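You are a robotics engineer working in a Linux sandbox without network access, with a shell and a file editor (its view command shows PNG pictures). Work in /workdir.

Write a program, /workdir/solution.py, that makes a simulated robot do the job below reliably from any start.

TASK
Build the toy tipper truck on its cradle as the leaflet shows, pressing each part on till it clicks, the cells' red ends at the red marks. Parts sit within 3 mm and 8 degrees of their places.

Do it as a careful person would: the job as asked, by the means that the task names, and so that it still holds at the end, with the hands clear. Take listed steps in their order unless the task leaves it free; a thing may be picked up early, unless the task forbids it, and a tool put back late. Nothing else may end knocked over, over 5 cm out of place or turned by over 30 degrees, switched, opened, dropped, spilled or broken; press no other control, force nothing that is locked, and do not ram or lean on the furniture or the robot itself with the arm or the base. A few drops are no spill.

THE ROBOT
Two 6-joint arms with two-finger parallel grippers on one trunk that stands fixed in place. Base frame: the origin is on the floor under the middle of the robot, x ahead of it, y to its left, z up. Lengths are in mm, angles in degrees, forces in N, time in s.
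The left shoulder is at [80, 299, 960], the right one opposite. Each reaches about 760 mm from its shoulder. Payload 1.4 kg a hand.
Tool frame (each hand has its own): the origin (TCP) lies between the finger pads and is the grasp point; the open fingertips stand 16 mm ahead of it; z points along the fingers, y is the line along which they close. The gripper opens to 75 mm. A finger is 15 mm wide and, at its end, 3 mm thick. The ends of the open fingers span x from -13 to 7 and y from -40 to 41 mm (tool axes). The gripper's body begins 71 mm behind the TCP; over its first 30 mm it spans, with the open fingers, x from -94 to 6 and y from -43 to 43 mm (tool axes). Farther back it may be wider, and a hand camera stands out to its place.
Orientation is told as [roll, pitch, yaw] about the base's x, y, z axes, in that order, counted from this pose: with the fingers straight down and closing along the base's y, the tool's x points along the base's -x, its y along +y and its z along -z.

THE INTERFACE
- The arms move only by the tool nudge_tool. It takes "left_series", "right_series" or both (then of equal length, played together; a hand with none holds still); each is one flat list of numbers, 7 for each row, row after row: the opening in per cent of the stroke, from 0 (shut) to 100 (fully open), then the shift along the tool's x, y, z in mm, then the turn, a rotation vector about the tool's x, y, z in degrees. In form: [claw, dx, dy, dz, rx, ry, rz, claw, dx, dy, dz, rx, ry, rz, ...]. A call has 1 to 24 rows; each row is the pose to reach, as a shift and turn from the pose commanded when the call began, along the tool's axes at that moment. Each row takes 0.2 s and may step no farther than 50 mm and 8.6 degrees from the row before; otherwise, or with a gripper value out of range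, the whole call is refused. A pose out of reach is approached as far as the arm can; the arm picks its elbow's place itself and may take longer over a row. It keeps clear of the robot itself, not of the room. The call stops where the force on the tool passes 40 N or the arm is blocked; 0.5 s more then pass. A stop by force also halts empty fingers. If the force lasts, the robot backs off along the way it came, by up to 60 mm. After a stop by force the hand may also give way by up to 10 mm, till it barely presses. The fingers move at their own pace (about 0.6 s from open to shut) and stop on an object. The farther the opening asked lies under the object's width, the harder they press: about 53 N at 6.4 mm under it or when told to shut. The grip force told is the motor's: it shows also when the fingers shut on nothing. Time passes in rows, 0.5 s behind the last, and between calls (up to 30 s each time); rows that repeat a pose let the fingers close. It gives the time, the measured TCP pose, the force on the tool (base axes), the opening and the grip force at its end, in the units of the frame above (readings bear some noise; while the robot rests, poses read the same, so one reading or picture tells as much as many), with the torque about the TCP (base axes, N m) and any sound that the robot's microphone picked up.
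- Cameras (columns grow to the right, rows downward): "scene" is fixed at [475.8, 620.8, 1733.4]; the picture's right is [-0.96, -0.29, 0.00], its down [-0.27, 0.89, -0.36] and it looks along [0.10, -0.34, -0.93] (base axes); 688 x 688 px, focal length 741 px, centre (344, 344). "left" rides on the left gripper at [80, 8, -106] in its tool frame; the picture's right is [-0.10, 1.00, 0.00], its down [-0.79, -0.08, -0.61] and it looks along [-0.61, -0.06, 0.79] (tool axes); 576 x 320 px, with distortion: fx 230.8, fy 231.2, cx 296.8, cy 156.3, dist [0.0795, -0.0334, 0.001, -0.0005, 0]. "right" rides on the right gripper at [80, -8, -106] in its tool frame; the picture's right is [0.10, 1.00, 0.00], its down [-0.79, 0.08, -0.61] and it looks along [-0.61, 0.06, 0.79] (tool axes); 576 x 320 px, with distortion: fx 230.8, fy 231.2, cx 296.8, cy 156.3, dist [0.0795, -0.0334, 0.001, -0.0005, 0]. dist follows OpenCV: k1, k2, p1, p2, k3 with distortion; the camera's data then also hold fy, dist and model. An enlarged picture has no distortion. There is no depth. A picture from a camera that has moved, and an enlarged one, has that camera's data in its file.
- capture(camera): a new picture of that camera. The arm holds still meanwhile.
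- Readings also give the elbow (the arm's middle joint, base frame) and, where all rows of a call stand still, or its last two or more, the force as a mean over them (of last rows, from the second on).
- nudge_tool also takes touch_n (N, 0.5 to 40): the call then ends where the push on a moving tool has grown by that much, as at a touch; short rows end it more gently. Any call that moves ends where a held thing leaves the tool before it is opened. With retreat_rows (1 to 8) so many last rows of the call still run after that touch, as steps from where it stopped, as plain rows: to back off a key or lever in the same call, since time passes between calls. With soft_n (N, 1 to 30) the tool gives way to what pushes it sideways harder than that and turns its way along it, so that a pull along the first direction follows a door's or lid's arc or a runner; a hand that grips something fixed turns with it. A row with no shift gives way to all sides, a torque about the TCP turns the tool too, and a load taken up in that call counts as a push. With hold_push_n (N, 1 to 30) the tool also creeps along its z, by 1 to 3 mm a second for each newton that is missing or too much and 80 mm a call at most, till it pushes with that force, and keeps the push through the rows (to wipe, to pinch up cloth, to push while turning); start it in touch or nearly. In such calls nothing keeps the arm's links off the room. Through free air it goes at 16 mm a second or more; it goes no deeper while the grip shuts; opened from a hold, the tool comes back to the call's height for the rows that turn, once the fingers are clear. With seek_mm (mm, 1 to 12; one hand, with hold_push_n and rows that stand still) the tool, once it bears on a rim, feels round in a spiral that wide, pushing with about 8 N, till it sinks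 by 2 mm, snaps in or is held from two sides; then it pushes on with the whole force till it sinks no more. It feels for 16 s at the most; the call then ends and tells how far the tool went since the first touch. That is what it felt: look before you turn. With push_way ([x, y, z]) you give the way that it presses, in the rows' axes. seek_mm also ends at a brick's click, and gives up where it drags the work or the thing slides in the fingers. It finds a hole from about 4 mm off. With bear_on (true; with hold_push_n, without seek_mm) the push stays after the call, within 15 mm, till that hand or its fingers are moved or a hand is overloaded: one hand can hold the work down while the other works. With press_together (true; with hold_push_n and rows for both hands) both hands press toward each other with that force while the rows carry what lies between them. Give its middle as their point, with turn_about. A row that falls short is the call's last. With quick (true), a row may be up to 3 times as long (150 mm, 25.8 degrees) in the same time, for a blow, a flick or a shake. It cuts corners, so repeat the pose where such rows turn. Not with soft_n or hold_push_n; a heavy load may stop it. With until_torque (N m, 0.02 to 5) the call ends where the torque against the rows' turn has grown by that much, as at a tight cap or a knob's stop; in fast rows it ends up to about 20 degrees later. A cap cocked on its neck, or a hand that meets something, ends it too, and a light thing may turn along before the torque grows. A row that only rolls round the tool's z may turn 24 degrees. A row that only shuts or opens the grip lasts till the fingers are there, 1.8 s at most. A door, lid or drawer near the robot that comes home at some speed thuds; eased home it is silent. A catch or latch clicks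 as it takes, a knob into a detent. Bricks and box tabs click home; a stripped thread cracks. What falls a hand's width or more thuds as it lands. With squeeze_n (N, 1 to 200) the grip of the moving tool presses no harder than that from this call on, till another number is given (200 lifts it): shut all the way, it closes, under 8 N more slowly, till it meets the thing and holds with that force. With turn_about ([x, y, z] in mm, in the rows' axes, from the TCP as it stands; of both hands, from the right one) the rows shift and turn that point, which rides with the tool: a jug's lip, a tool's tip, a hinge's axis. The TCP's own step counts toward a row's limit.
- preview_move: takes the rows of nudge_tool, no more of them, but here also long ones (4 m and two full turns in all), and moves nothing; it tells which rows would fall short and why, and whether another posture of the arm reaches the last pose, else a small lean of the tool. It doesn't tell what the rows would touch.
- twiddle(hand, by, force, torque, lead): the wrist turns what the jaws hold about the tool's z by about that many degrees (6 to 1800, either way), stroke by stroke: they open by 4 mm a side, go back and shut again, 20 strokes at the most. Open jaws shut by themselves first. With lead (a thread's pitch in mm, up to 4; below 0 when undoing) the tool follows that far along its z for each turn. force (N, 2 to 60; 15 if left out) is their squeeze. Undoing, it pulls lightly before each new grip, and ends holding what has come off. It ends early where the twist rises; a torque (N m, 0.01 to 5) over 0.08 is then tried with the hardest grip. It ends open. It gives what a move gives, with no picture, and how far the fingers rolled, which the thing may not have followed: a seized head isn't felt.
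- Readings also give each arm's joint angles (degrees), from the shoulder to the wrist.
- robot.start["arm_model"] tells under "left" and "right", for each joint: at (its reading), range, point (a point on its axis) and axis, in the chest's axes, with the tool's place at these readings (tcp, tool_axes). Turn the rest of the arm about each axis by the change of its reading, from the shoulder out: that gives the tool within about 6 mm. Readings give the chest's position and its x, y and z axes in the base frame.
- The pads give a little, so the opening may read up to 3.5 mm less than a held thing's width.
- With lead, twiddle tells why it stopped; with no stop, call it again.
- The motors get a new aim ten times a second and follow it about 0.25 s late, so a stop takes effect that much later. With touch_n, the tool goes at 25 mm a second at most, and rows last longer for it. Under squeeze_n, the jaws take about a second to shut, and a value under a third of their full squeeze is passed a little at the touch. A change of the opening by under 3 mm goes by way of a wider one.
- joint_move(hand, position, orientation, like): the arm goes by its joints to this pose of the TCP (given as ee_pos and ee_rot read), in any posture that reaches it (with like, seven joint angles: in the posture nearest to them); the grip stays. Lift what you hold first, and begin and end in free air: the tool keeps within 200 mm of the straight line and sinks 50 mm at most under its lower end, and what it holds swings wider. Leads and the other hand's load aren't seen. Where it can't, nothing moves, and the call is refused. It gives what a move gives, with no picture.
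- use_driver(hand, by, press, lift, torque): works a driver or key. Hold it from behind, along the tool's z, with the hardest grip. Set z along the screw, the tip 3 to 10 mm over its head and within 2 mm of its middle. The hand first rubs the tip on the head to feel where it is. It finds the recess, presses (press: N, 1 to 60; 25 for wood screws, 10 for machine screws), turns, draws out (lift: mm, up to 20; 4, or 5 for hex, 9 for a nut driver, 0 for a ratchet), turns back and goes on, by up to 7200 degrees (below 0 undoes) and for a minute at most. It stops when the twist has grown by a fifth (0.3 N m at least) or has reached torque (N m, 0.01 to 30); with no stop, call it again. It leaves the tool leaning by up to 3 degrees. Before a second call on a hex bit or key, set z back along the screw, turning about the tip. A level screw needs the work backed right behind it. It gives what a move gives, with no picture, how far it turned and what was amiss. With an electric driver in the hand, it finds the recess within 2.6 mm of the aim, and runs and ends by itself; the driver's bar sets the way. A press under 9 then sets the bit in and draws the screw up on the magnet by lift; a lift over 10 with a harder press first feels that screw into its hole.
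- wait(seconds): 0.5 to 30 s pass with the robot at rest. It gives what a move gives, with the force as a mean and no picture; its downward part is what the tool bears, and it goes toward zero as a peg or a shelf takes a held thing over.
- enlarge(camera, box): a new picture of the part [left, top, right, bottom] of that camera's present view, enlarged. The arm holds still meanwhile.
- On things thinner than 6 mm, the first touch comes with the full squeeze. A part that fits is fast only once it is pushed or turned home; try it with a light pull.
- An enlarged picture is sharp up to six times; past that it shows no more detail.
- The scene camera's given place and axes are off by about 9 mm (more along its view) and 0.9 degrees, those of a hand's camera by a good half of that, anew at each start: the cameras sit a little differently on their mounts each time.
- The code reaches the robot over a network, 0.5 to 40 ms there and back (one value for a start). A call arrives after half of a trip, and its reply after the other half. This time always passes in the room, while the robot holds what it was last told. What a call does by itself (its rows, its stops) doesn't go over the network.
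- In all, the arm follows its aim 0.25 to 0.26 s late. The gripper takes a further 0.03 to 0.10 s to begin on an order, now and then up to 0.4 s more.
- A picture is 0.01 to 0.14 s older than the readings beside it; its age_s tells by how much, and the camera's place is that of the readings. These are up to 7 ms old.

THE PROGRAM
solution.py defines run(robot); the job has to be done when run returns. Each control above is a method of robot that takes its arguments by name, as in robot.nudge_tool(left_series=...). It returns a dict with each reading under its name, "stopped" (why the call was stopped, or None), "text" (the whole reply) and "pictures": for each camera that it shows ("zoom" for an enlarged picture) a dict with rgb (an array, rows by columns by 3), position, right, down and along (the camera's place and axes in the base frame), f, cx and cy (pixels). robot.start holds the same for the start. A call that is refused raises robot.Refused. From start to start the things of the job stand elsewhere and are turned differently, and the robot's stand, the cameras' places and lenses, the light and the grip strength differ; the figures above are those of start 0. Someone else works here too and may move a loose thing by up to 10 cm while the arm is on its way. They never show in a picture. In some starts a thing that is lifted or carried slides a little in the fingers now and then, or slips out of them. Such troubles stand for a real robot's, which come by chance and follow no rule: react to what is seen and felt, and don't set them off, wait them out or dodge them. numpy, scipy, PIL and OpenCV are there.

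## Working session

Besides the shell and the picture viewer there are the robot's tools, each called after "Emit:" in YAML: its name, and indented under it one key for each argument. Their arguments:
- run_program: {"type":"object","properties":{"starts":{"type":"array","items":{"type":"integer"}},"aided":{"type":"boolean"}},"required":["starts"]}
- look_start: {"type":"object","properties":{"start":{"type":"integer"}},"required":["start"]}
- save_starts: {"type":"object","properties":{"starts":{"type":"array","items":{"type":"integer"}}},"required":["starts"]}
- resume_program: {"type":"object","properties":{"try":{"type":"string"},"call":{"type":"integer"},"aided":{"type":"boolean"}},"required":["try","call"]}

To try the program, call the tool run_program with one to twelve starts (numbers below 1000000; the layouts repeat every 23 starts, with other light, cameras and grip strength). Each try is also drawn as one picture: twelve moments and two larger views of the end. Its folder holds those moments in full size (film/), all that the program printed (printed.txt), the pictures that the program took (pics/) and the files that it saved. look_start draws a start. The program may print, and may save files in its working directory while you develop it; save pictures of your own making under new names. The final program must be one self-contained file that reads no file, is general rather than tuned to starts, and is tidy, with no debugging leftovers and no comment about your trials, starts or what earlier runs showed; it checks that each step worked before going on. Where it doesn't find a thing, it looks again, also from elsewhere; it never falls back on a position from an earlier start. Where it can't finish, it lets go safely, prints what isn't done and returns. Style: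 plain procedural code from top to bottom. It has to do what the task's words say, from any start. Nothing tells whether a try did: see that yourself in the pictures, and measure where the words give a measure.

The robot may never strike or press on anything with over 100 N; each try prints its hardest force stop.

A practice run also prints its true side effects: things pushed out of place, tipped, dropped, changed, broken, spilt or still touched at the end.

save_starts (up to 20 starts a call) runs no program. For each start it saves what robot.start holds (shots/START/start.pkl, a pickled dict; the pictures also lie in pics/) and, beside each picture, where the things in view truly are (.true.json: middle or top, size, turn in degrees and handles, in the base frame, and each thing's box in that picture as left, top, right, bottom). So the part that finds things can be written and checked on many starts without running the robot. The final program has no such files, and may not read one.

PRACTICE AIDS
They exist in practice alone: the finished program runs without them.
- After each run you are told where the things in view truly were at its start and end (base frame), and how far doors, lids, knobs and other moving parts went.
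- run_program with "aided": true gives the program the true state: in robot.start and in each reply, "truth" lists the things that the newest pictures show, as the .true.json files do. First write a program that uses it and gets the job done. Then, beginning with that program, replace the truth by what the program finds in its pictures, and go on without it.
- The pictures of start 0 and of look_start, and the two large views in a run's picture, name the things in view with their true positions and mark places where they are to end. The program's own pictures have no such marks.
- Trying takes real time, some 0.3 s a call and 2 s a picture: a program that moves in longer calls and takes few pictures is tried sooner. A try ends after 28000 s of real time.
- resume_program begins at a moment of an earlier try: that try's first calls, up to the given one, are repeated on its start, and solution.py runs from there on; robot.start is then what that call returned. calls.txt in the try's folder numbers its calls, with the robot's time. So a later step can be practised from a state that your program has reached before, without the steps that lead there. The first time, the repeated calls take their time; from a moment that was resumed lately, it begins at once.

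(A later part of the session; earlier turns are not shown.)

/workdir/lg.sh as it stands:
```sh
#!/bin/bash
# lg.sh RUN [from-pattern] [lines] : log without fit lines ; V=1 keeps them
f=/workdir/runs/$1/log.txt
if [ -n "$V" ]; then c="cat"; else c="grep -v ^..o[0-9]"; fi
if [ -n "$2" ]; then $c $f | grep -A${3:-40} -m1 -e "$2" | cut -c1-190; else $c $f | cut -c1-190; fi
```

```bash
cd /workdir; cat src/8_job.py src/9_run.py
```

```text
# ---------------------------------------------------------------- handling the parts

TRIES = 48
FORCES = (3, 6, 10, 14, 19)
ASIDE = np.array([(0, 0), (1.2, 0), (-1.2, 0), (0, 1.2), (0, -1.2), (2.5, 0), (-2.5, 0)])


def seat(on, place, depth, angle=0, spin=0, way=DOWN, tight=0, most=19, entry=((np.eye(4), (0, 0, 0)),)):
    """depth: how far the part goes in along its way; tight: how much of that it goes only when pressed;
    most: the greatest force; entry: the offsets from the seat that the part passes, and the forces there."""
    return SimpleNamespace(on=on, place=place, depth=depth, turned=turn(y=spin, z=angle), way=np.array(way, float),
                           tight=tight, most=most, entry=entry)


def seats_for(job, thing):
    """The free seats for a part, as the leaflet shows them. A wheel keeps to the side that it stood ready for."""
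    name, on = thing.name, {part.name: part for part in truck(job)}
    chassis = on.get("chassis")
    low_end_first = [(shift(-3, 0, 4) @ turn(y=8), (0, 0, -1)), (shift(1, 0, 3) @ turn(y=8), (2, 0, -2)),
                     (shift(1, 0, 3) @ turn(y=8), (5, 0, -2)), (np.eye(4), (4, 0, -3))]
    seats = dict(
        chassis=[seat(on["cradle"], (0, 0, 40), 7, most=6)],
        axle=[seat(chassis, (60, 0, 3), 10, angle, entry=[(shift(0.7), (0, 0, 0))]) for angle in (0, 180)],
        gearbox=[seat(chassis, (-62, 0, 3), 10)],
        cell=[seat(chassis, (10.5, y, 16), 7, angle, entry=low_end_first) for y, angle in ((-10.6, 0), (10.6, 180))],
        cover=[seat(chassis, (10.5, 0, 7), 10, angle, entry=[(shift(0.7), (0, 0, 0))]) for angle in (0, 180)],
        wheel=[seat(chassis, (x, 37 * side, 10), 10, 90 + 90 * side, spin, (0, -side, 0), tight=8, most=14)
               for x in (60, -62) for side, spin in ((-1, 0), (1, 0), (1, -7), (1, -14))],
        cab=[seat(chassis, (66, 0, 18), 7)],
        bed=[seat(chassis, (-30, 0, 28), 7)],
        beacon=[seat(on.get("cab"), (-5, 0, 50), 6, 125)])[name]
    seats = [s for s in seats if all(length((seat_pose(s) - t.pose)[:3, 3]) > 5 for t in truck(job) if t.name == name)]
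    return [s for s in seats if name == "wheel" and thing.taken and s.way @ thing.home[:3, 1] > 0] or seats


def seat_under(thing, seats):
    """The seat that a part lies in, but for the last push."""
    for seat in seats:
        off = gap(seat_pose(seat), thing.pose)
        if thing.name in AXES:
            axis = AXES[thing.name]
            off[3:] = np.degrees(seat_pose(seat)[:3, axis] - thing.pose[:3, axis])
        along, angle = (2, 2.5) if thing.name == "chassis" else (max(seat.tight, 4.5), 9)
        if length(np.cross(off[:3], seat.way)) < 2.5 and abs(off[:3] @ seat.way) < along and length(off[3:]) < angle:
            return seat
    return None


def find(job, thing):
    """The pose at which the hand's camera sees a loose thing. In the robot's plans the thing keeps its height,
    which is known better than the hand's. For what the truck hides, the scene camera's word is taken."""
    view = look(job, corners([thing], 14))
    lean = min(0.8 + 0.5 * np.degrees(length(turn(*lie_of(thing))[2, :3] - thing.pose[2, :3])), 4)
    yaw = 4 * (not on_end(thing.name, thing.pose))
    result = locate(job, view, thing, (6, 6, 2.5, lean, lean, yaw), shift(*middle_of(thing)))
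    if result.share * min(result.count / 50, 1) < 0.33:
        if thing.sought and locate_hand(job, look(job, corners(truck(job)))):
            return thing.pose
        thing.lost = True
        raise Trouble(f"the {thing.name} isn't where it was")
    seen = right_way_round(view, result.pose) if thing.name == "wheel" else result.pose
    thing.pose = shift(z=middle_of(thing)[2] - apply(seen, KINDS[thing.name].middle)[2]) @ seen
    return seen


def opening_for(job, thing, tool, width, spare):
    """An opening that is wider than a thing by so much, or by less where the fingers have no room."""
    while spare > 6 and clearance(tool[None], hand_skin(job, width + spare), others(job, thing))[0] < 1.5:
        spare -= 2
    return min(width + spare, STROKE)


def grasp(job, thing, grip, width, squeeze):
    """Close the fingers on a thing. Gives False where it lies so far off that the grip has to be chosen anew."""
    planned = thing.pose @ grip
    height = corners([thing])[:, 2].max() - apply(planned, [6.5, 0, 16])[2]
    jaws(job, opening_for(job, thing, planned, width, 16))
    travel(job, raised(job, line(job, planned, planned, None, 1)[0], height + 22))
    goal = find(job, thing) @ grip
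    if abs(gap(goal, planned)).max() > 12:
        return False
    follow(job, line(job, shift(z=height + 14) @ goal, goal, job.joints, 6)[:1])
    allowed = 1.6 if thing.name == "beacon" else 2.6
    for _ in range(4):
        settle(job, goal, DOWN, 0.6 * allowed, 0.6 * allowed)
        planned, goal = goal, find(job, thing) @ grip
        if abs(gap(goal, planned)).max() > 12:
            raise Trouble(f"the {thing.name} was moved")
        if length(gap(goal, tool_pose(job))[:3]) < allowed:
            break
    jaws(job, 0, squeeze_n=squeeze)
    thing.sought = False
    if not width - 4 < job.width < width + 3 or job.width < 0.6:
        raise Trouble(f"the fingers didn't close on the {thing.name}")
    if not thing.taken and length((thing.pose - thing.home)[:3, 3]) < 12:
        thing.home = thing.pose.copy()
    off = from_six(to_six(inv(tool_pose(job)) @ goal) * [1, 0, 1, 0, 1, 0])
    job.in_hand = off @ inv(grip if thing.name in AXES else squared(grip))
    job.held, job.held_width, thing.taken = thing, job.width, True
    return True


def look_at_held(job):
    job.held.pose = tool_pose(job) @ job.in_hand
    locate_held(job, look(job, corners([job.held], 8)))


def let_go(job, spare):
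    """Ease off, open the fingers by up to so much, and lift the hand away."""
    opening = opening_for(job, job.held, tool_pose(job), job.width, spare)
    send(job, [job.joints])
    job.held = None
    jaws(job, opening)
    follow(job, [raised(job, job.joints, height) for height in (10, 20, 30, 40)])


def press(job, goal, lead, force):
    joints = reach(job, goal, job.joints)[0]
    send(job, [joints + lead + push_lead(job, joints, np.array(force, float))], touching=True)


def go_in(job, start, goal, lead):
    send(job, line(job, start, goal, job.joints, 4) + lead, touching=True)


def set_down(job, seats, lie):
    """Put the held thing down in a lie, at a free place from which it can be taken on."""
    thing = job.held
    place = staging(job, thing, seats, lie, *present_grip(job))[1][0]
    approach(job, place @ inv(job.in_hand), -27 * DOWN)
    with suppress(Trouble):
        look_at_held(job)
    goal = place @ inv(job.in_hand)
    lead = settle(job, shift(z=9) @ goal, DOWN, 1.2, 3.5)
    go_in(job, shift(z=9) @ goal, goal, lead)
    press(job, goal, lead, 2 * DOWN)
    thing.pose = place.copy()
    let_go(job, 14)


def draw_near(job):
    """Slide the held thing over the table toward the arm."""
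    toward = (apply(job.base, job.arm.points[0]) - job.held.pose[:3, 3]) * [1, 1, 0]
    step = shift(*50 * toward / length(toward))
    job.held.pose = step @ job.held.pose
    glide(job, shift(z=1.5) @ step @ tool_pose(job))
    let_go(job, 14)


def lift(job):
    """Lift the held thing. One that lies on the table is first drawn out from under what overhangs it."""
    points = np.vstack([hand_skin(job, job.width), apply(job.in_hand, KINDS[job.held.name].skin)])
    way = np.array([shift(z=height) for height in range(1, 48, 3)]) @ tool_pose(job)

    def room(step):
        return clearance(step @ way, points, others(job, job.held), 3, [LEAFLET]).min() - 0.03 * length(step[:3, 3])

    if corners([job.held])[:, 2].min() < 3 and room(shift()) < 2:
        steps = [shift(*far * turn(z=angle)[:3, 0]) for far in (5, 10, 16, 24) for angle in range(0, 360, 45)]
        glide(job, max([shift()] + steps, key=room) @ way[1])
    follow(job, [raised(job, job.joints, 25)])


def take(job, thing, seats):
    """Pick a loose thing up. Gives the lie to set it down in, where it can't go to a seat in this grip."""
    grip, width, lie = choose_grip(job, thing, seats)
    by_the_tips = lie and out_of_reach(job, thing)
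    on_its_rod = thing.name == "wheel" and seat_under(thing, seats)
    if grasp(job, thing, grip, width, 6 if by_the_tips else 15 if lie and thing.name == "beacon" else 50):
        if by_the_tips:
            draw_near(job)
        elif not on_its_rod:
            lift(job)
            with suppress(Trouble):
                look_at_held(job)
    return None if on_its_rod else lie


def present_grip(job):
    return inv(job.in_hand)[None], np.array([job.held_width])


def offer(job, seat, aside):
    """Bring the held part to just before its seat, by eye. Gives that tool pose and the lead that met it."""
    def before(distance):
        return shift(*aside - seat.way * (seat.depth + distance)) @ seat_pose(seat, seat.entry[0][0]) @ inv(job.in_hand)

    if length(gap(before(5), tool_pose(job))[:3]) > 16:
        approach(job, before(5), -7 * seat.way - 9 * DOWN)
        locate_truck(job, look(job, corners(truck(job))))
    lead = None
    for allowed in (0, 1.1, 1.4, 1.8, 99):
        near = corners([job.held], 8)
        view = look(job, np.vstack([near, apply(seat_pose(seat) @ inv(job.held.pose), near)]))
        locate_held(job, view)
        locate_truck(job, view)
        if rate_seats(job, job.held, [seat], *present_grip(job))[0, 0] < -1.5:
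            raise Trouble(f"the {job.held.name} lies badly in the fingers")
        miss = gap(before(5), tool_pose(job))
        if length(np.cross(miss[:3], seat.way)) < allowed and length(miss[3:]) < 2 * allowed:
            break
        lead = settle(job, before(5), seat.way, 0.8, 3.5)
    return before(5), lead


def insert(job, seat, misses):
    """Put the held part in its seat. After misses it aims a little aside, mostly along the line of sight,
    where the eye judges worst. Gives the tool pose at which the part is home, and the lead of the commands."""
    sight = (seat_pose(seat) @ inv(job.in_hand) @ job.eye - seat_pose(seat))[:3, 3]
    across = np.cross(sight, seat.way) / length(np.cross(sight, seat.way))
    aside = ASIDE[misses] @ np.array([np.cross(seat.way, across), across])
    start, lead = offer(job, seat, aside)
    goals = [shift(*aside) @ seat_pose(seat, offset) @ inv(job.in_hand) for offset, _ in seat.entry]
    go_in(job, start, shift(*-seat.tight * seat.way) @ goals[0], lead)
    for goal, (_, force) in zip(goals, seat.entry):
        if any(force):
            press(job, goal, lead, force)
    return goals[-1], lead


def press_home(job, seat, goal, lead):
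    """Press the held part on, harder and harder, till it clicks or proves to bear on something else.
    The hand is kept from creeping up, which would lift the truck."""
    lower = 0
    for force in FORCES:
        miss = gap(goal, tool_pose(job))[:3]
        left = miss @ seat.way
        if job.clicked or force > seat.most or (force > 6 and left > (2.5 if seat.tight else seat.depth + 1)):
            break
        lower += 0.7 * min(miss[2], 0) * bool(seat.tight)
        press(job, shift(*[0, 0, lower] - seat.way * max(left - 1.5, 0)) @ goal, lead, force * (seat.way + 0.1 * DOWN))


def how_far_out(job, seat):
    """How far the held part, as the picture shows it, stands off its seat."""
    view, hand = look(job, corners([job.held], 25)), shift(*tool_pose(job)[:3, 3])
    locate_held(job, view)
    seen = fit([(joined(truck(job)), block(job, view, truck(job)))], np.eye(4), (4, 4, 4, 1.2, 1.2, 1.2), hand)
    return length((job.held.pose - seen.pose @ seat_pose(seat))[:3, 3])


def withdraw(job, seat):
    glide(job, shift(*-seat.way * (seat.depth + 10)) @ seat_pose(seat) @ inv(job.in_hand))


def put_in(job, seat, misses):
    """Try once to seat the held part. It stays in the hand if it has missed."""
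    thing = job.held
    if seat.tight and seat_under(thing, [seat]):
        press_home(job, seat, shift(*seat.depth * seat.way) @ tool_pose(job), np.zeros(6))
    else:
        press_home(job, seat, *insert(job, seat, misses))
    if not job.clicked and how_far_out(job, seat) > (6 if seat.tight else 3):
        return withdraw(job, seat)
    thing.pose = seat_pose(seat)
    let_go(job, 10)
    if not job.clicked:
        review(job, thing)


def poke(job, thing):
    """Press on the top of a part that lies in its seat, with the shut fingertips."""
    place = apply(thing.pose, dict(cab=(-15, 0, 50), bed=(0, 0, 9.4)).get(thing.name, (0, 0, KINDS[thing.name].high[2])))
    tools = np.array([hand_pose(place, azimuth, tilt) for azimuth in range(90, 181, 30) for tilt in range(20, 60, 10)])
    marks = rate(job, None, shift(z=4) @ tools, np.zeros(len(tools)), 0, DOWN, 19)
    goal = tools[(marks - 3 * length(tools[:, :2, 2])).argmax()]
    jaws(job, 0)
    approach(job, goal, -24 * DOWN)
    lead = settle(job, shift(z=7) @ goal, DOWN, 1.5, 3.5)
    go_in(job, shift(z=7) @ goal, goal, lead)
    for force in FORCES:
        if not job.clicked:
            press(job, goal, lead, force * DOWN)
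    let_go(job, 0)
    if not job.clicked:
        review(job, thing)


def review(job, thing):
    """See how a part lies that was let go on the truck."""
    jaws(job, STROKE)
    locate_truck(job, look(job, corners(truck(job) + [thing])))
    result = locate(job, look(job, corners([thing], 15)), thing, freedom(thing.name, 3, 3))
    thing.pose, thing.lost = result.pose, result.share < 0.25


def recover(job, seats):
    """After trouble: free the hand and lift it, and trust less in what is known of it."""
    job.doubt[:6, :6] += 0.2 ** 2 * np.eye(6)
    if job.clicked or not job.held:
        job.held, job.opening = None, min(job.width + 10, STROKE)
        send(job, [job.joints])
    for seat in seats:
        if job.held and length((seat_pose(seat) - tool_pose(job) @ job.in_hand)[:3, 3]) < seat.depth + 2:
            withdraw(job, seat)
    follow(job, [raised(job, job.joints, height) for height in (15, 30, 45)])
    jump(job, job.joints)


def mount(job, thing):
    """Fit one part to the truck: step by step as it lies, with as many tries as it takes, within reason."""
    note_table(job, thing)
    job.clicked, lie, misses, troubles, troubled, poked = False, None, 0, 0, False, False
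    for _ in range(TRIES):
        seats = seats_for(job, thing)
        try:
            if troubled or (job.clicked and job.held):
                troubled = False
                recover(job, seats)
            elif job.clicked:
                seat = min(seats, key=lambda seat: length((seat_pose(seat) - thing.pose)[:3, 3]))
                thing.pose, thing.lost, thing.fitted = seat_pose(seat), False, True
            elif thing.lost:
                seek(job, thing, seats)
                if thing.lost:
                    break
            elif job.held:
                marks = rate_seats(job, thing, seats, *present_grip(job))[:, 0]
                if lie or marks.max() < -1.5 or misses >= len(ASIDE) or troubles > 2:
                    set_down(job, seats, lie or UPRIGHT)
                else:
                    put_in(job, seat_under(thing, seats) or seats[marks.argmax()], misses)
                    misses += 1
            elif seat_under(thing, seats) and thing.name == "chassis":
                thing.fitted = True
            elif seat_under(thing, seats) and thing.name != "wheel" and not poked:
                poked = True
                poke(job, thing)
            else:
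                misses, troubles, poked = 0, 0, False
                lie = take(job, thing, seats)
        except (Trouble, job.robot.Refused) as trouble:
            print(f"{thing.name}: {trouble}")
            troubles, troubled = troubles + 1, True
        if thing.fitted:
            return
    raise Trouble(f"the {thing.name} can't be {'found' if thing.lost else 'fitted'}")


# ---------------------------------------------------------------- the job


def make_job(robot):
    """All that is known of the arm, the cameras and the things, as it stands at the start."""
    doubt = np.r_[1, 1.5, 1.5, 1.5, 1.5, 1.5, 15, 15, 18, 0.3, 0.3, 1.2, 2, 2, 2, 0.5, 0.5, 0.5]
    job = SimpleNamespace(robot=robot, arm=make_arm(robot.start, "left"), base=np.eye(4), errors=np.zeros(18),
                          doubt=np.diag(doubt ** 2), opening=STROKE, held=None, clicked=False,
                          balance=dict(scene=1, left=1), things=[new_thing(name) for name in ["cradle"] + PARTS])
    take_readings(job, robot.start)
    job.command = job.joints
    job.eye = inv(tool_pose(job)) @ make_view(robot.start["pictures"]["left"]).pose
    return job


def get_ready(job):
    """Take the hands out of the scene camera's way, find the things, and learn the hand's errors."""
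    job.robot.joint_move(hand="right", position=[260, -250, 1020], orientation=[0, 0, 0],
                         like=job.robot.start["right_joint angles"])
    jump(job, solve(job.arm, ASIDE_OF_TABLE, job.joints)[0])
    find_cradle(job)
    spot_lost(job, "scene")
    for tilt in (40, 30, 50):
        travel(job, reach(job, hand_pose((20, -10, 150), 90, tilt))[0])
        if calibrate_eye(job):
            break
    find_hand(job)
    if any(thing.lost for thing in job.things):
        survey(job)
    job.things += [new_thing("holder", shift(*thing.pose[:2, 3])) for thing in others(job) if KINDS[thing.name].rest]
    for thing in others(job):
        thing.home = thing.pose.copy()


def build_truck(job):
    for name in PARTS:
        loose = [thing for thing in job.things if thing.name == name and not thing.fitted]
        if loose:
            mount(job, min(loose, key=lambda thing: np.inf if thing.lost else thing.pose[:2, 3] @ [0.1, 1]))


def leave(job):
    """Put down what the hand still holds, and take the hand away."""
    if job.held:
        seats = seats_for(job, job.held)
        recover(job, seats)
        if job.held:
            set_down(job, seats, lie_of(job.held))
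    if truck(job):
        step_aside(job)


def run(robot):
    job = make_job(robot)
    for steps in ((get_ready, build_truck), (leave,)):
        try:
            for step in steps:
                step(job)
        except (Trouble, robot.Refused) as trouble:
            print(trouble)
    left = [thing.name for thing in job.things if thing.name in PARTS and not thing.fitted]
    print("Not fitted: " + ", ".join(left) if left else "The truck is built.")
```

```bash
cd /workdir; cat dev/x3.py dev/plans.py dev/f1.py dev/r.py dev/wrap.py dev/sm.py build.py
```

```text
def traced(name,after):
    f=globals()[name]
    def g(job,*a,**k):
        n=DEV.calls;t=time.time();r=f(job,*a,**k);s=after(job,r,DEV.calls-n,*a)
        if s: print(f' {name}[{DEV.calls}]',s,f'{time.time()-t:.0f}s' if time.time()-t>8 else '')
        return r
    globals()[name]=g
def gdesc(G):
    z=G[:3,2];y=G[:3,1];az=np.degrees(np.arctan2(-y[0],y[1]));return f'N {apply(G,[6.5,0,16])} az {az:.0f} tilt {np.degrees(np.arctan2(z[0]*np.cos(np.radians(az))+z[1]*np.sin(np.radians(az)),-z[2])):.0f}'
traced('choose_grip',lambda job,r,n,t,s:f'{t.name} at {middle_of(t)} h {heading(t.pose):.0f} up {t.pose[2,:3]}: '+(gdesc(r[0]) if lie_of(t)==UPRIGHT else 'W '+gdesc(t.pose@r[0]))+f' lie {r[2]}')
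traced('grasp',lambda job,r,n,t,G,w,s:f'{r} width {job.width} '+(f'in hand {to_six(job.in_hand@G)} q {job.joints}' if r else ''))
traced('lift',lambda job,r,n:n>1 and 'drawn out')
traced('draw_near',lambda job,r,n:'done')
traced('set_down',lambda job,r,n,s,l:f'{l} tool {gdesc(tool_pose(job))}')
traced('offer',lambda job,r,n,s,a:f'{n} calls aside {a} miss {gap(r[0],tool_pose(job))} q {job.joints}')
traced('press',lambda job,r,n,g,l,f:DEV.verbose and f'F {np.array(f)} off {-gap(g,tool_pose(job))} read {job.force}')
traced("press_home",lambda job,r,n,s,g,l:f'clicked {job.clicked} read {job.force}')
traced('how_far_out',lambda job,r,n,s:f'{r:.1f}')
traced('poke',lambda job,r,n,s:f'clicked {job.clicked}')
traced('review',lambda job,r,n,t:f'lost {t.lost} off {min((gap(t.pose,seat_pose(s)) for s in seats_for(job,t)),key=length)}')
traced('go_in',lambda job,r,n,s,g,l:f'off {-gap(g,tool_pose(job))[:3]}')
def true_rel(job,name):
    DEV.calls+=1;T=[(true_pose(t),t['tilt']) for t in job.robot.r.capture(camera='scene').get('truth',[]) if t['name'].split()[-1] in KINDS]
    c=[(p,k) for (n,p),k in T if n=='chassis']
    if c: print('  TRUE chassis',to_six(c[0][0])[[0,1,2,5]],c[0][1],[(n,str(to_six(inv(c[0][0])@p)[[0,1,2,5]]),k) for (n,p),k in T if n==name and p[2,3]>35])
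_mount=mount
def mount(job,t):
    try: _mount(job,t)
    finally:
        if job.robot.start.get('truth'): true_rel(job,t.name)
        checkpoint(job,t.name+str(sum(o.fitted and o.name==t.name for o in job.things)))
def part(job,n,k=0): return [t for t in job.things if t.name==n][k]
_bw=best_way_round
def best_way_round(view,name,pose,spread):
    r=_bw(view,name,pose,spread);print(f' spot {name} {r[0]:.2f} {r[1][:2,3]} h {heading(r[1]):.0f}');return r
_run=run
_ready=get_ready
def get_ready(job): _ready(job);checkpoint(job,'ready')
def resume(robot,path):
    job=restore(robot,path);take_readings(job,robot.start)
    try: build_truck(job)
    except Trouble as e: print(e)
    leave(job)

def whats_true(job,name):
    if not job.robot.start.get('truth'): return []
    DEV.calls+=1;T=[t for t in job.robot.r.capture(camera='scene').get('truth',[])+(DEV.truth or []) if t['name'].endswith(name)]
    return sorted({(tuple(apply(inv(WB0),t['centre']).round().tolist()),round(wrap(t['yaw']+135)),t['tilt']) for t in T})
_seek=seek
def seek(job,t,seats):
    t0=time.time();_seek(job,t,seats)
    print(f'  SEEK[{DEV.calls}] {t.name} lost {t.lost} at {middle_of(t)} up {t.pose[2,:3]} h {heading(t.pose):.0f} {time.time()-t0:.0f}s TRUE',[w for w in whats_true(job,t.name) if all(length(middle_of(o)-w[0])>9 for o in others(job,t) if o.name==t.name)])
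    checkpoint(job,f'seek{DEV.calls}')
_ch=changes
def changes(job,view):
    R=_ch(job,view);im=view.rgb.copy()
    for p in R:
        cv2.drawContours(im,cv2.findContours(p.astype(np.uint8),cv2.RETR_LIST,cv2.CHAIN_APPROX_NONE)[0],-1,(255,0,255),1)
    cv2.imwrite(f'ch{DEV.calls:04d}.jpg',im[...,::-1]);print(' changes',[int(p.sum()) for p in R]);return R
_sf=spot_fallen
def spot_fallen(job,view,thing,seats):
    t=time.time();r=job.robot;job.robot=None;b=job.before;job.before=None
    pickle.dump((job,view,thing,seats,DEV.truth),open(f'sf{DEV.calls:04d}.pkl','wb'));job.robot=r;job.before=b
    DEV.quiet=True;s,p=_sf(job,view,thing,seats);DEV.quiet=False
    if p is not None:
        print(f' spot_fallen[{DEV.calls}] {s:.2f} {apply(p,KINDS[thing.name].middle).round()} up {p[2,:3]} {time.time()-t:.0f}s')
        overlay(view,[(KINDS[thing.name].form,p)],f'sf{DEV.calls:04d} {s:.2f}')
    return s,p
SEED=0
PLANS={49:dict(parts='chassis:near axle:near gearbox:near cell:near cell:seat cover:near'.split(),cap=560,each=170),
       51:dict(parts='chassis axle gearbox wheel:seat wheel:seat wheel:seat wheel:seat'.split(),cap=600,each=170),
       25:dict(parts='chassis cab:near bed:near beacon:near gearbox:way cover:way'.split(),cap=560,each=170)}
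import traceback
START=int(os.path.basename(os.getcwd()).split('_start')[-1]) if '_start' in os.getcwd() else -1
PLAN=PLANS.get(START,{})
DEV.mode=None;DEV.rng=np.random.default_rng(START%1000+7*SEED)
def force_drop(job,where):
    t=job.held
    if t and DEV.mode==where:
        DEV.mode=None;print(f'FORCED DROP {t.name} {where} at',middle_of(new_thing(t.name,tool_pose(job)@job.in_hand)))
        job.robot.nudge_tool(left_series=[min(100,(job.width+9)/.75),0,0,0,0,0,0]*2) if job.width>20 else job.robot.nudge_tool(left_series=[(job.width+9)/.75,0,0,0,0,0,0]*2)
        jaws(job,0)
_offer=offer
def offer(job,seat,aside):
    DEV.offering=True
    try: r=_offer(job,seat,aside)
    finally: DEV.offering=False
    force_drop(job,'seat');return r
DEV.offering=False
_approach=approach
def approach(job,goal,offset):
    force_drop(job,'lift')
    if job.held and DEV.offering and DEV.mode=='way':
        mid=(reach(job,shift(z=25)@goal)[0]+raised(job,job.joints,50))/2;travel(job,mid);force_drop(job,'way')
    _approach(job,goal,offset)
    if job.held and DEV.offering:
        force_drop(job,'above')
        if DEV.mode=='near':
            travel(job,reach(job,shift(*DEV.rng.uniform((-18,-28,4),(18,6,15)))@tool_pose(job),job.joints)[0]);force_drop(job,'near')
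def build_truck(job):
    for name in PLAN.get('parts',PARTS):
        name,_,DEV.mode=name.partition(':')
        if DEV.calls>PLAN.get('cap',900): break
        DEV.cap=DEV.calls+PLAN.get('each',220)
        loose = [thing for thing in job.things if thing.name == name and not thing.fitted and not getattr(thing,'skip',0)]
        t=min(loose, key=lambda thing: np.inf if thing.lost else thing.pose[:2, 3] @ [0.1, 1])
        try: mount(job,t)
        except Exception as e:
            DEV.cap=1e9;print('FAILED',name,repr(e));t.skip=1
            if not isinstance(e,(Trouble,TimeoutError)): print(' '+traceback.format_exc())
            if not PLAN and isinstance(e,(Trouble,TimeoutError)): raise Trouble('stop')
            job.held=None;job.clicked=False
            with suppress(Trouble): recover(job,[])
            w=[w for w in whats_true(job,t.name) if all(length(middle_of(o)-w[0])>9 for o in others(job,t) if o.name==t.name)]
            if w: t.pose,t.lost=shift(*w[0][0])@turn(z=w[0][1])@turn(x=w[0][2]-90*(name=='wheel'))@shift(*-KINDS[name].middle),False
            if name=='chassis': break
        DEV.cap=1e9
_cg=choose_grip
def choose_grip(job,t,seats):
    try: return _cg(job,t,seats)
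    except Trouble:
        checkpoint(job,f'stuck{DEV.calls}');t.stuck=getattr(t,'stuck',0)+1
        if t.stuck>1: raise TimeoutError('stuck')
        raise
def run(robot): _run(Proxy(robot))
import pickle,time,os,copy
np.set_printoptions(suppress=True,precision=1,linewidth=220)
WB0=shift(601,175.8,748)@turn(z=-135)
DEV=SimpleNamespace(calls=0,pics=0,job=None,overlays=True,verbose=True,last=None,t0=time.time(),truth=None,log=[],quiet=False,cap=1e9)
import builtins
def print(*a,**k):
    s=' '.join(map(str,a))
    if os.path.basename(os.getcwd()).count('_start'):
        open('log.txt','a').write(s+'\n')
        if not s.startswith((' ','==')): builtins.print(f'[{DEV.calls}]',s[:150])
    else: builtins.print(*a,**k)
class Proxy:
    def __init__(s,r): s.r=r;s.start=r.start;s.Refused=r.Refused
    def __getattr__(s,n):
        def f(**k):
            DEV.calls+=1
            if DEV.calls>DEV.cap: DEV.cap=1e9;raise TimeoutError('cap')
            o=getattr(s.r,n)(**k)
            if 'truth' in o: DEV.truth=o['truth']
            t=[l for l in o['text'].split('\n') if not l.startswith(('left_','right_','clock','chest','left joints','right joints','truth','stops so far'))]
            if n not in('enlarge','capture') and (t or o['stopped']): print(f'  [{DEV.calls}]',(' | '.join(t) or o['stopped'])[:400])
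            return o
        return f
def overlay(view,items,name,gamma=.7):
    im=(255*(view.rgb/255.)**gamma).astype(np.uint8)
    for form,pose in items:
        p,a=visible_edges(form,pose,view)
        if len(p)<5: continue
        px,an=image_edges(view,apply(pose,p),a@pose[:3,:3].T);n,m,ap=match_edges(view,px,an)
        for q,ok in zip(px,(abs(m)<1)&(ap<2.5)):
            x,y=int(q[0]),int(q[1]);im[y:y+2,x:x+2]=(0,255,0) if ok else (255,0,255)
    cv2.putText(im,name,(4,14),0,.5,(255,255,0),1);cv2.imwrite(name.split()[0]+'.jpg',im[...,::-1])
_fit=fit
def fit(sights,pose,spread,pivot=None):
    import sys
    t=time.time();r=_fit(sights,pose,spread,pivot);who=sys._getframe(1).f_code.co_name
    if who not in('detect_upright','<listcomp>','best_way_round') and not DEV.quiet:
        DEV.pics+=1;d=gap(r.pose@inv(pose)@(pose if pivot is None else pivot),pose if pivot is None else pivot)
        if DEV.verbose: print(f'  o{DEV.pics:03d} {who} share {r.share:.2f} n {r.count} d {d} {time.time()-t:.1f}s')
        if DEV.overlays: overlay(sights[-1][1],[(sights[-1][0],r.pose)],f'o{DEV.pics:03d} {who} {r.share:.2f}')
    return r
def true_pose(t):
    n=t['name'].split()[-1];K=KINDS[n]
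    p=shift(*apply(inv(WB0),t['centre']))@turn(z=t['yaw']+135)@shift(*-(K.low+K.high)/2)
    return n,p
def show_truth(job,*names):
    DEV.calls+=1;T=job.robot.r.capture(camera='scene').get('truth',[])
    for t in T:
        if t['name'].split()[-1] not in KINDS: continue
        n,p=true_pose(t)
        if n in names: print('  TRUE',n,p[:3,3],wrap(t['yaw']+135),'tilt',t['tilt'])
def snap(job,name,pt=None,w=115):
    c=job.robot.start['pictures']['scene'];d=apply(WB0,tool_pose(job)[:3,3] if pt is None else pt)-c['position']
    x,y=c['cx']+c['f']*(d@c['right'])/(d@c['along']),c['cy']+c['f']*(d@c['down'])/(d@c['along'])
    cv2.imwrite(name+'.jpg',job.robot.enlarge(camera='scene',box=[int(x-w/2),int(y-w/2),int(x+w/2),int(y+w/2)])['pictures']['zoom']['rgb'][...,::-1])
def checkpoint(job,name):
    r=job.robot;job.robot=None;pickle.dump((job,r.start,DEV.calls,DEV.pics),open(f'ck_{name}.pkl','wb'));job.robot=r
    print(f'== CK {name} call {DEV.calls} clock {job.reply["clock"]} real {time.time()-DEV.t0:.0f}')
def restore(robot,path):
    job,start,DEV.calls,DEV.pics=pickle.load(open('/workdir/runs/'+path,'rb'));job.robot=Proxy(robot);job.robot.start=start
    return job
def aided_things(T):
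    out=[SimpleNamespace(name='cradle',pose=np.eye(4),fitted=True)]
    for t in T:
        if t['name'].split()[-1] not in KINDS: continue
        n,p=true_pose(t);p[2,3]=KINDS[n].rest;out.append(SimpleNamespace(name=n,pose=p,fitted=False))
    return out
import sys,pickle,time,subprocess
sys.path.insert(0,'/workdir')
src=''.join(open(f).read() for f in sorted(__import__('glob').glob('/workdir/src/*.py')))
exec(src)
np.set_printoptions(suppress=True,precision=1,linewidth=200)
def load(p):
    job,start,_,_=pickle.load(open('/workdir/runs/'+p,'rb'))
    for t in job.things: t.holder=KINDS[t.name].rest>0 if not hasattr(t,'holder') else t.holder
    return job
def gdesc(G):
    z=G[:3,2];y=G[:3,1];az=np.degrees(np.arctan2(-y[0],y[1]));return f'N {apply(G,[6.5,0,16])} az {az:.0f} tilt {np.degrees(np.arctan2(z[0]*np.cos(np.radians(az))+z[1]*np.sin(np.radians(az)),-z[2])):.0f} yz {y[2]:.2f}'
import sys,glob
src=''.join(open(f).read() for f in sorted(glob.glob('/workdir/src/*.py')))
if len(sys.argv)>1:
    src+='\n\n'+open('/workdir/dev/wrap.py').read()+'\n'
    for a in sys.argv[1:]: src+=(open(a).read() if a.endswith('.py') else a)+'\n'
open('/workdir/solution.py','w').write(src.rstrip()+'\n')
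compile(src,'s','exec')
```

```bash
cd /workdir; ./lg.sh 034_start49 | head -300
```

```text
 spot cell 1.73 [ 172.7 -162.2] h 0
 spot cell 1.68 [ 172.3 -123.6] h 0
 spot bed 1.25 [-235.5    7.7] h -2
 spot cab 1.51 [-163.5  -79.9] h 5
 spot cover 1.48 [-137.6 -160.5] h -0
 spot beacon 1.87 [-241.3  -76.7] h 0
 spot axle 1.47 [  59.1 -180.4] h 91
 spot chassis 1.39 [ 15.8 -79.2] h 8
 spot wheel 1.34 [267.2  19.6] h -179
 spot wheel 1.25 [187.5  19.6] h -179
 spot wheel 1.31 [267.6 -41.2] h 1
 spot wheel 1.15 [188.  -41.3] h 1
 spot wheel 0.90 [173.5 -43.1] h 16
 spot wheel 0.62 [152.8  10.1] h 26
 spot gearbox 1.50 [ -26.4 -180.6] h 92
== CK ready call 42 clock 95.5 real 189
 choose_grip[46] chassis at [ 18.8 -78.8  17. ] h 8 up [0. 0. 1.]: N [50. -0.  8.] az 180 tilt 22 lie None 
 grasp[58] True width 53.5 in hand [ 0.   0.  -4.1  0.   0.   0. ] q [ 18.3  48.9  83.4  39.7 112.1  67.8] 24s
FORCED DROP chassis near at [ 2.6 -9.4 82.3]
chassis: the chassis left the fingers
 changes [15046]
 spot_fallen[75] 0.93 [ 4. -6. 60.] up [ 0.  -0.1  1. ] 31s
  SEEK[75] chassis lost False at [ 4.1 -6.3 60.3] up [ 0.  -0.1  1. ] h -3 41s TRUE [((1.0, -7.0, 62.0), -3, 8)]
== CK seek76 call 76 clock 148.0 real 295
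 choose_grip[76] chassis at [ 4.1 -6.3 60.3] h -3 up [ 0.  -0.1  1. ]: N [50. -0.  8.] az 180 tilt 30 lie None 
 grasp[88] True width 53.3 in hand [ 1.   0.  -1.9 -0.   0.1 -0. ] q [ 23.3  65.4  41.7  65.6 121.2  59. ] 26s
 offer[101] 11 calls aside [0. 0. 0.] miss [-0.1  0.9  2.  -0.1 -0.2 -0.1] q [ 23.   58.7  53.5  55.2 119.2  62.9] 41s
 go_in[102] off [ 0.3 -0.4  0.1] 
 press[103] F [ 0.   0.  -3.3] off [ 0.9 -0.7 -0.7 -0.2  0.1 -0.1] read [ 0.8 -0.9  3.9] 
 press[104] F [ 0.   0.  -6.6] off [ 0.9 -0.9 -1.1 -0.   0.  -0.1] read [-1.3  0.4  8.3] 
 press_home[104] clicked False read [-1.3  0.4  8.3] 
 how_far_out[105] 0.6 
 review[111] lost False off [-0.1 -0.7  0.2 -0.5 -0.2  0.2] 
  TRUE chassis [-1.1 -0.8 40.   0. ] 0 [('chassis', '[0. 0. 0. 0.]', 0)]
== CK chassis1 call 112 clock 231.3 real 392
 choose_grip[116] axle at [  59.1 -180.4    7. ] h 91 up [0. 0. 1.]: N [-6.   0.   8.5] az -0 tilt 28 lie None 
 grasp[126] True width 28.9 in hand [-1.6  0.  -0.6  0.  -0.4  0. ] q [  1.4  27.2 124.9   5.8  71.9 -40.6] 19s
FORCED DROP axle near at [ 64.9 -10.6  74.2]
axle: the axle left the fingers
 changes [1372, 634]
 spot_fallen[144] 0.40 [  28. -183.    7.] up [0. 0. 1.] 13s
 spot_fallen[145] 0.74 [ 47. -13.  70.] up [-1.  -0.2  0.1] 14s
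  SEEK[145] axle lost False at [ 46.7 -12.5  70.1] up [-1.  -0.2  0.1] h -69 46s TRUE [((62.0, -3.0, 55.0), -175, 11)]
== CK seek146 call 146 clock 283.8 real 501
 choose_grip[146] axle at [ 46.7 -12.5  70.1] h -69 up [-1.  -0.2  0.1]: W N [ 53.4 -12.5  67. ] az -175 tilt 54 lie (0, 0) 
axle: the fingers didn't close on the axle
 choose_grip[167] axle at [43.2 -6.5 70.1] h -57 up [-1. -0.  0.]: W N [49.8 -5.5 66.9] az -171 tilt 54 lie (0, 0) 
axle: the axle isn't where it was
 changes [1375, 626]
 spot_fallen[179] 0.40 [  30. -184.   15.] up [-1.  0.  0.] 14s
 spot_fallen[180] 0.78 [61. -5. 59.] up [-1.  -0.1  0. ] 13s
  SEEK[180] axle lost False at [61.2 -5.5 59.5] up [-1.  -0.1  0. ] h -62 45s TRUE [((65.0, -3.0, 55.0), -170, 11)]
== CK seek181 call 181 clock 362.7 real 618
== CK stuck181 call 181 clock 362.7 real 618
axle: the hand can't get at the axle
== CK stuck184 call 184 clock 391.8 real 620
  TRUE chassis [-0.4 -1.6 40.   0. ] 0 [('axle', '[  65.3   -1.4    8.  -170. ]', 11)]
== CK axle0 call 185 clock 391.8 real 622
FAILED axle TimeoutError('stuck')
 choose_grip[192] gearbox at [ -26.8 -169.6   11.6] h 92 up [0. 0. 1.]: N [-6.   0.  12.5] az -0 tilt 20 lie (0, 0) 
 grasp[202] True width 25.2 in hand [-1.5  0.  -1.2  0.  -0.3  0. ] q [ -4.3  40.6  97.7  27.4  76.1 -48.3] 17s
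 go_in[210] off [ 1.1 -1.  -0.5] 
 press[211] F [ 0.  0. -2.] off [ 1.4 -1.1 -0.7 -0.3 -0.3 -0.1] read [ 0.1 -1.5  2.6] 
 set_down[214] (0, 0) tool N [  47.5 -192.8   52.8] az 36 tilt 20 22s
 choose_grip[214] gearbox at [  62.  -180.6   11.6] h 36 up [0. 0. 1.]: N [-1.   0.  12.5] az 180 tilt 44 lie None 
 grasp[228] True width 24.9 in hand [-2.6  0.  -1.8  0.  -0.2 -0. ] q [ 18.6  41.3 102.6  45.5 134.1 101.7] 27s
FORCED DROP gearbox near at [-38.9   1.2  85.7]
gearbox: the gearbox lies badly in the fingers
 go_in[253] off [-16.2   7.9  26. ] 
 press[254] F [ 0.  0. -2.] off [-16.6   8.   25.7   0.9   5.7   0.4] read [ 5.3 -2.3 24.9] 
 set_down[257] (0, 0) tool N [  34.7 -168.6   80.5] az -179 tilt 40 39s
 choose_grip[257] gearbox at [  62.  -180.6   11.6] h 0 up [0. 0. 1.]: N [-1.   0.  12.5] az 180 tilt 44 lie None 
gearbox: the gearbox isn't where it was
 changes [4905]
 spot_fallen[269] 0.82 [  30. -170.   24.] up [1. 0. 0.] 17s
  SEEK[269] gearbox lost False at [  29.7 -170.    24. ] up [1. 0. 0.] h 0 28s TRUE [((29.0, -169.0, 24.0), 0, 90)]
== CK seek270 call 270 clock 519.6 real 827
 choose_grip[270] gearbox at [  29.7 -170.    24. ] h 0 up [1. 0. 0.]: W N [  31.1 -170.    17.6] az -180 tilt -21 lie (0, -90) 
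 grasp[291] True width 25.0 in hand [-0.9 -0.   1.4 -0.  -0.3  0. ] q [-4.6 60.8 64.2 68.6 80.1 38.1] 45s
 go_in[299] off [ 1.3 -0.3  4.1] 
 press[300] F [ 0.  0. -2.] off [-0.2 -0.6  3.4 -0.3 -0.3  0.5] read [-0.1 -1.6  5. ] 
 set_down[303] (0, -90) tool N [  62.2 -177.6   66. ] az -143 tilt -29 26s
 choose_grip[303] gearbox at [  62.  -180.6   24. ] h 36 up [1. 0. 0.]: W N [  61.3 -181.2   19. ] az -144 tilt -42 lie (0, 0) 
 grasp[319] True width 25.0 in hand [ 2.5  0.   3.5 -0.   0.   0. ] q [-15.8  56.   90.5  54.6  54.2  56.3] 34s
 go_in[328] off [-1.   0.8  1.9] 
 press[329] F [ 0.  0. -2.] off [-0.8  0.9  1.4  0.3  0.5  0.2] read [ 0.7 -1.4  5.2] 
 set_down[332] (0, 0) tool N [  54.6 -177.    61.5] az -180 tilt 49 27s
 choose_grip[332] gearbox at [  62.  -180.6   11.6] h 0 up [0. 0. 1.]: N [-1.   0.  12.5] az 180 tilt 44 lie None 
 grasp[345] True width 25.1 in hand [-2.7  0.  -0.5  0.   0.3 -0. ] q [ 18.1  29.3 126.9  -0.2 130.   53.2] 23s
 offer[359] 12 calls aside [0. 0. 0.] miss [ 0.  -0.4 -0.3 -0.1  0.2  0.4] q [ 16.2  63.4  47.   43.4 128.5  49.9] 49s
  TRUE chassis [-0.4 -1.6 40.   0. ] 0 [('gearbox', '[-61.    0.9  18.4  -1. ]', 0)]
== CK gearbox0 call 361 clock 685.9 real 1051
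FAILED gearbox TimeoutError('cap')
 choose_grip[369] cell at [ 172.7 -162.2   12.5] h 0 up [0. 0. 1.]: N [ 5.  -0.  -3.5] az 180 tilt 24 lie None 
 grasp[379] True width 12.5 in hand [ 0.3  0.  -0.5  0.   0.7  0. ] q [ 30.   25.8 123.8  22.4 114.6  71.5] 18s
FORCED DROP cell near at [ -3.7 -10.4  91.6]
cell: the cell left the fingers
 changes [977, 517]
 spot_fallen[396] 0.77 [ 167. -185.   22.] up [-0.4 -0.   0.9] 10s
 spot_fallen[397] 1.07 [-2.  4. 69.] up [-0.3  0.   1. ] 13s
  SEEK[397] cell lost False at [-2.5  4.3 68.6] up [-0.3  0.   1. ] h 7 44s TRUE [((2.0, 8.0, 63.0), 7, 114)]
== CK seek398 call 398 clock 739.8 real 1157
 choose_grip[398] cell at [-2.5  4.3 68.6] h 7 up [-0.3  0.   1. ]: N [ 5.  -0.  -3.5] az 180 tilt 24 lie None 
 grasp[410] True width 12.9 in hand [-2.4  0.  -1.3  0.   0.1  0. ] q [ 23.1  62.4  48.8  53.7 128.5  67.4] 23s
 offer[421] 9 calls aside [0. 0. 0.] miss [-0.5  0.4 -0.   0.2  0.   0.2] q [ 19.7  56.9  54.8  52.8 119.   58.1] 38s
 go_in[422] off [-0.4  0.6  5.1] 
 press[423] F [ 0  0 -1] off [-0.5  0.2  4.1 -0.3  0.8 -0.1] read [0.6 0.1 3.1] 
 press[424] F [ 2  0 -2] off [-1.   2.3  3.9  0.1  0.7 -0.1] read [ 0.7 -2.5  3.2] 
 press[425] F [ 5  0 -2] off [ 5.   2.2  0.9 -0.3 -0.1 -0.5] read [-4.3 -0.4  3.9] 
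 press[426] F [ 4  0 -3] off [ 5.7  1.1  0.3 -0.4  0.4 -0.3] read [-3.1 -0.3  5.2] 
  [427] heard: snap
 press[427] F [ 0.   0.  -3.3] off [ 0.9 -0.5 -0.  -0.4  0.9  0.1] read [ 1.6 -1.   6.8] 
 press_home[427] clicked True read [ 1.6 -1.   6.8] 
  TRUE chassis [-0.4 -1.6 40.   0. ] 0 [('cell', '[10.1 -9.9 17.   0. ]', 120)]
== CK cell1 call 431 clock 809.1 real 1239
 choose_grip[435] cell at [ 172.3 -123.6   12.5] h 0 up [0. 0. 1.]: N [ 5.  -0.  -3.5] az 180 tilt 20 lie (0, 0) 
 grasp[446] True width 12.8 in hand [ 0.3  0.   0.2 -0.   0.1 -0. ] q [ 29.4  32.4 111.7  29.4 110.   71.1] 21s
  [449] stopped in row 11 (left hand): the held thing left the tool; the commanded pose is now the measured one
cell: the cell left the fingers
 changes [1461]
 spot_fallen[457] 1.21 [ 181. -146.   13.] up [0. 0. 1.] 14s
  SEEK[457] cell lost False at [ 180.7 -145.7   12.5] up [0. 0. 1.] h -15 26s TRUE [((179.0, -146.0, 13.0), -15, 14)]
== CK seek458 call 458 clock 852.6 real 1319
 choose_grip[458] cell at [ 180.7 -145.7   12.5] h -15 up [0. 0. 1.]: N [ 5.  -0.  -3.5] az 180 tilt -12 lie None 
 grasp[468] True width 13.0 in hand [-0.5 -0.  -0.6  0.   0.4  0. ] q [16.9 43.7 97.2 46.7 82.7 43.9] 20s
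 offer[483] 13 calls aside [0. 0. 0.] miss [-0.6  0.7  0.6 -0.1 -0.   0. ] q [  23.6   63.8   45.7   63.6  105.6 -114.1] 63s
FORCED DROP cell seat at [ 8.2  9.4 71.5]
 go_in[486] off [-0.1  0.3  9.4] 
 press[487] F [ 0  0 -1] off [-0.  -0.   8.9  0.2  0.6  0. ] read [ 1.4 -3.   5.1] 
 press[488] F [ 2  0 -2] off [-1.   1.4  9.5  0.4  0.7  0.1] read [-0.9 -2.2  6.2] 
 press[489] F [ 5  0 -2] off [ 1.3  2.1  9.3  0.3  0.6 -0.2] read [-5.2 -1.9  4.5] 
 press[490] F [ 4  0 -3] off [ 0.9  1.2  9.  -0.3  2.1 -0.1] read [-2.2 -0.1  8.5] 
 press[491] F [ 0.   0.  -3.3] off [-2.8  0.2  1.7 -0.3  2.2  0.3] read [ 0.9 -2.   5.6] 
 press[492] F [ 0.   0.  -6.6] off [-2.9  0.2  0.6 -0.3  1.9  0.3] read [ 1.  -0.6  9.8] 
 press_home[492] clicked False read [ 1.  -0.6  9.8] 
 how_far_out[493] 7.2 
cell: the hand can't reach there
cell: the hand can't reach there
cell: the hand can't reach there
cell: the hand can't reach there
cell: the hand can't reach there
cell: the hand can't reach there
cell: the hand can't reach there
cell: the hand can't reach there
cell: the hand can't reach there
cell: the hand can't reach there
cell: the hand can't reach there
cell: the hand can't reach there
cell: the hand can't reach there
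cell: the hand can't reach there
cell: the hand can't reach there
cell: the hand can't reach there
cell: the hand can't reach there
cell: the hand can't reach there
cell: the hand can't reach there
cell: the hand can't reach there
cell: the hand can't reach there
cell: the hand can't reach there
cell: the hand can't reach there
cell: the hand can't reach there
cell: the hand can't reach there
cell: the hand can't reach there
cell: the hand can't reach there
cell: the hand can't reach there
cell: the hand can't reach there
cell: the hand can't reach there
cell: the hand can't reach there
cell: the hand can't reach there
cell: the hand can't reach there
cell: the hand can't reach there
cell: the hand can't reach there
cell: the hand can't reach there
cell: the hand can't reach there
cell: the hand can't reach there
cell: the hand can't reach there
cell: the hand can't reach there
cell: the hand can't reach there
cell: the hand can't reach there
cell: the hand can't reach there
  TRUE chassis [-0.4 -0.1 40.   0. ] 0 [('cell', '[ 10.8 -10.6  17.    0. ]', 119), ('cell', '[ 10.8  10.6  19.  180. ]', 10)]
== CK cell1 call 494 clock 921.7 real 1437
FAILED cell Trouble("the cell can't be fitted")
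 choose_grip[502] cover at [-137.6 -160.5    9.8] h -0 up [0. 0. 1.]: N [ 6. -0.  9.] az 180 tilt 30 lie None 
 grasp[512] True width 53.3 in hand [-1.2  0.  -1.4  0.   0.4  0. ] q [ -4.9  53.2  77.2  24.6 110.   33.7] 20s
FORCED DROP cover near at [ 9.3 -4.7 98.9]
cover: the cover left the fingers
 changes [4303, 2107]
 spot_fallen[530] 0.43 [-166. -161.   10.] up [0. 0. 1.] 22s
 spot_fallen[531] 1.15 [ 3. -8. 70.] up [0.  0.1 1. ] 24s
  SEEK[531] cover lost False at [ 2.8 -7.9 70.1] up [0.  0.1 1. ] h -3 68s TRUE [((10.0, -3.0, 63.0), -3, 4)]
== CK seek532 call 532 clock 977.2 real 1581
 choose_grip[532] cover at [ 2.8 -7.9 70.1] h -3 up [0.  0.1 1. ]: N [ 6. -0.  9.] az 180 tilt 30 lie None 
 grasp[541] True width 53.2 in hand [ 0.8  0.  -1.2  0.  -0.3 -0. ] q [ 18.   56.   57.9  47.  113.7  55.3] 19s
 offer[547] 4 calls aside [0. 0. 0.] miss [ 0.6 -0.7  0.9  0.   0.2 -0.1] q [ 19.5  61.7  45.2  58.4 117.5  58.6] 23s
  [548] heard: snap
 go_in[548] off [-1.3  1.4  2.4] 
 press_home[548] clicked True read [-0.9  1.3  4.6] 
  TRUE chassis [-0.4 -1.6 40.   0. ] 0 [('cover', '[10.8  0.7  9.1  0. ]', 0)]
== CK cover1 call 552 clock 1053.6 real 1639
Not fitted: axle, gearbox, cell, wheel, wheel, wheel, wheel, cab, bed, beacon
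```

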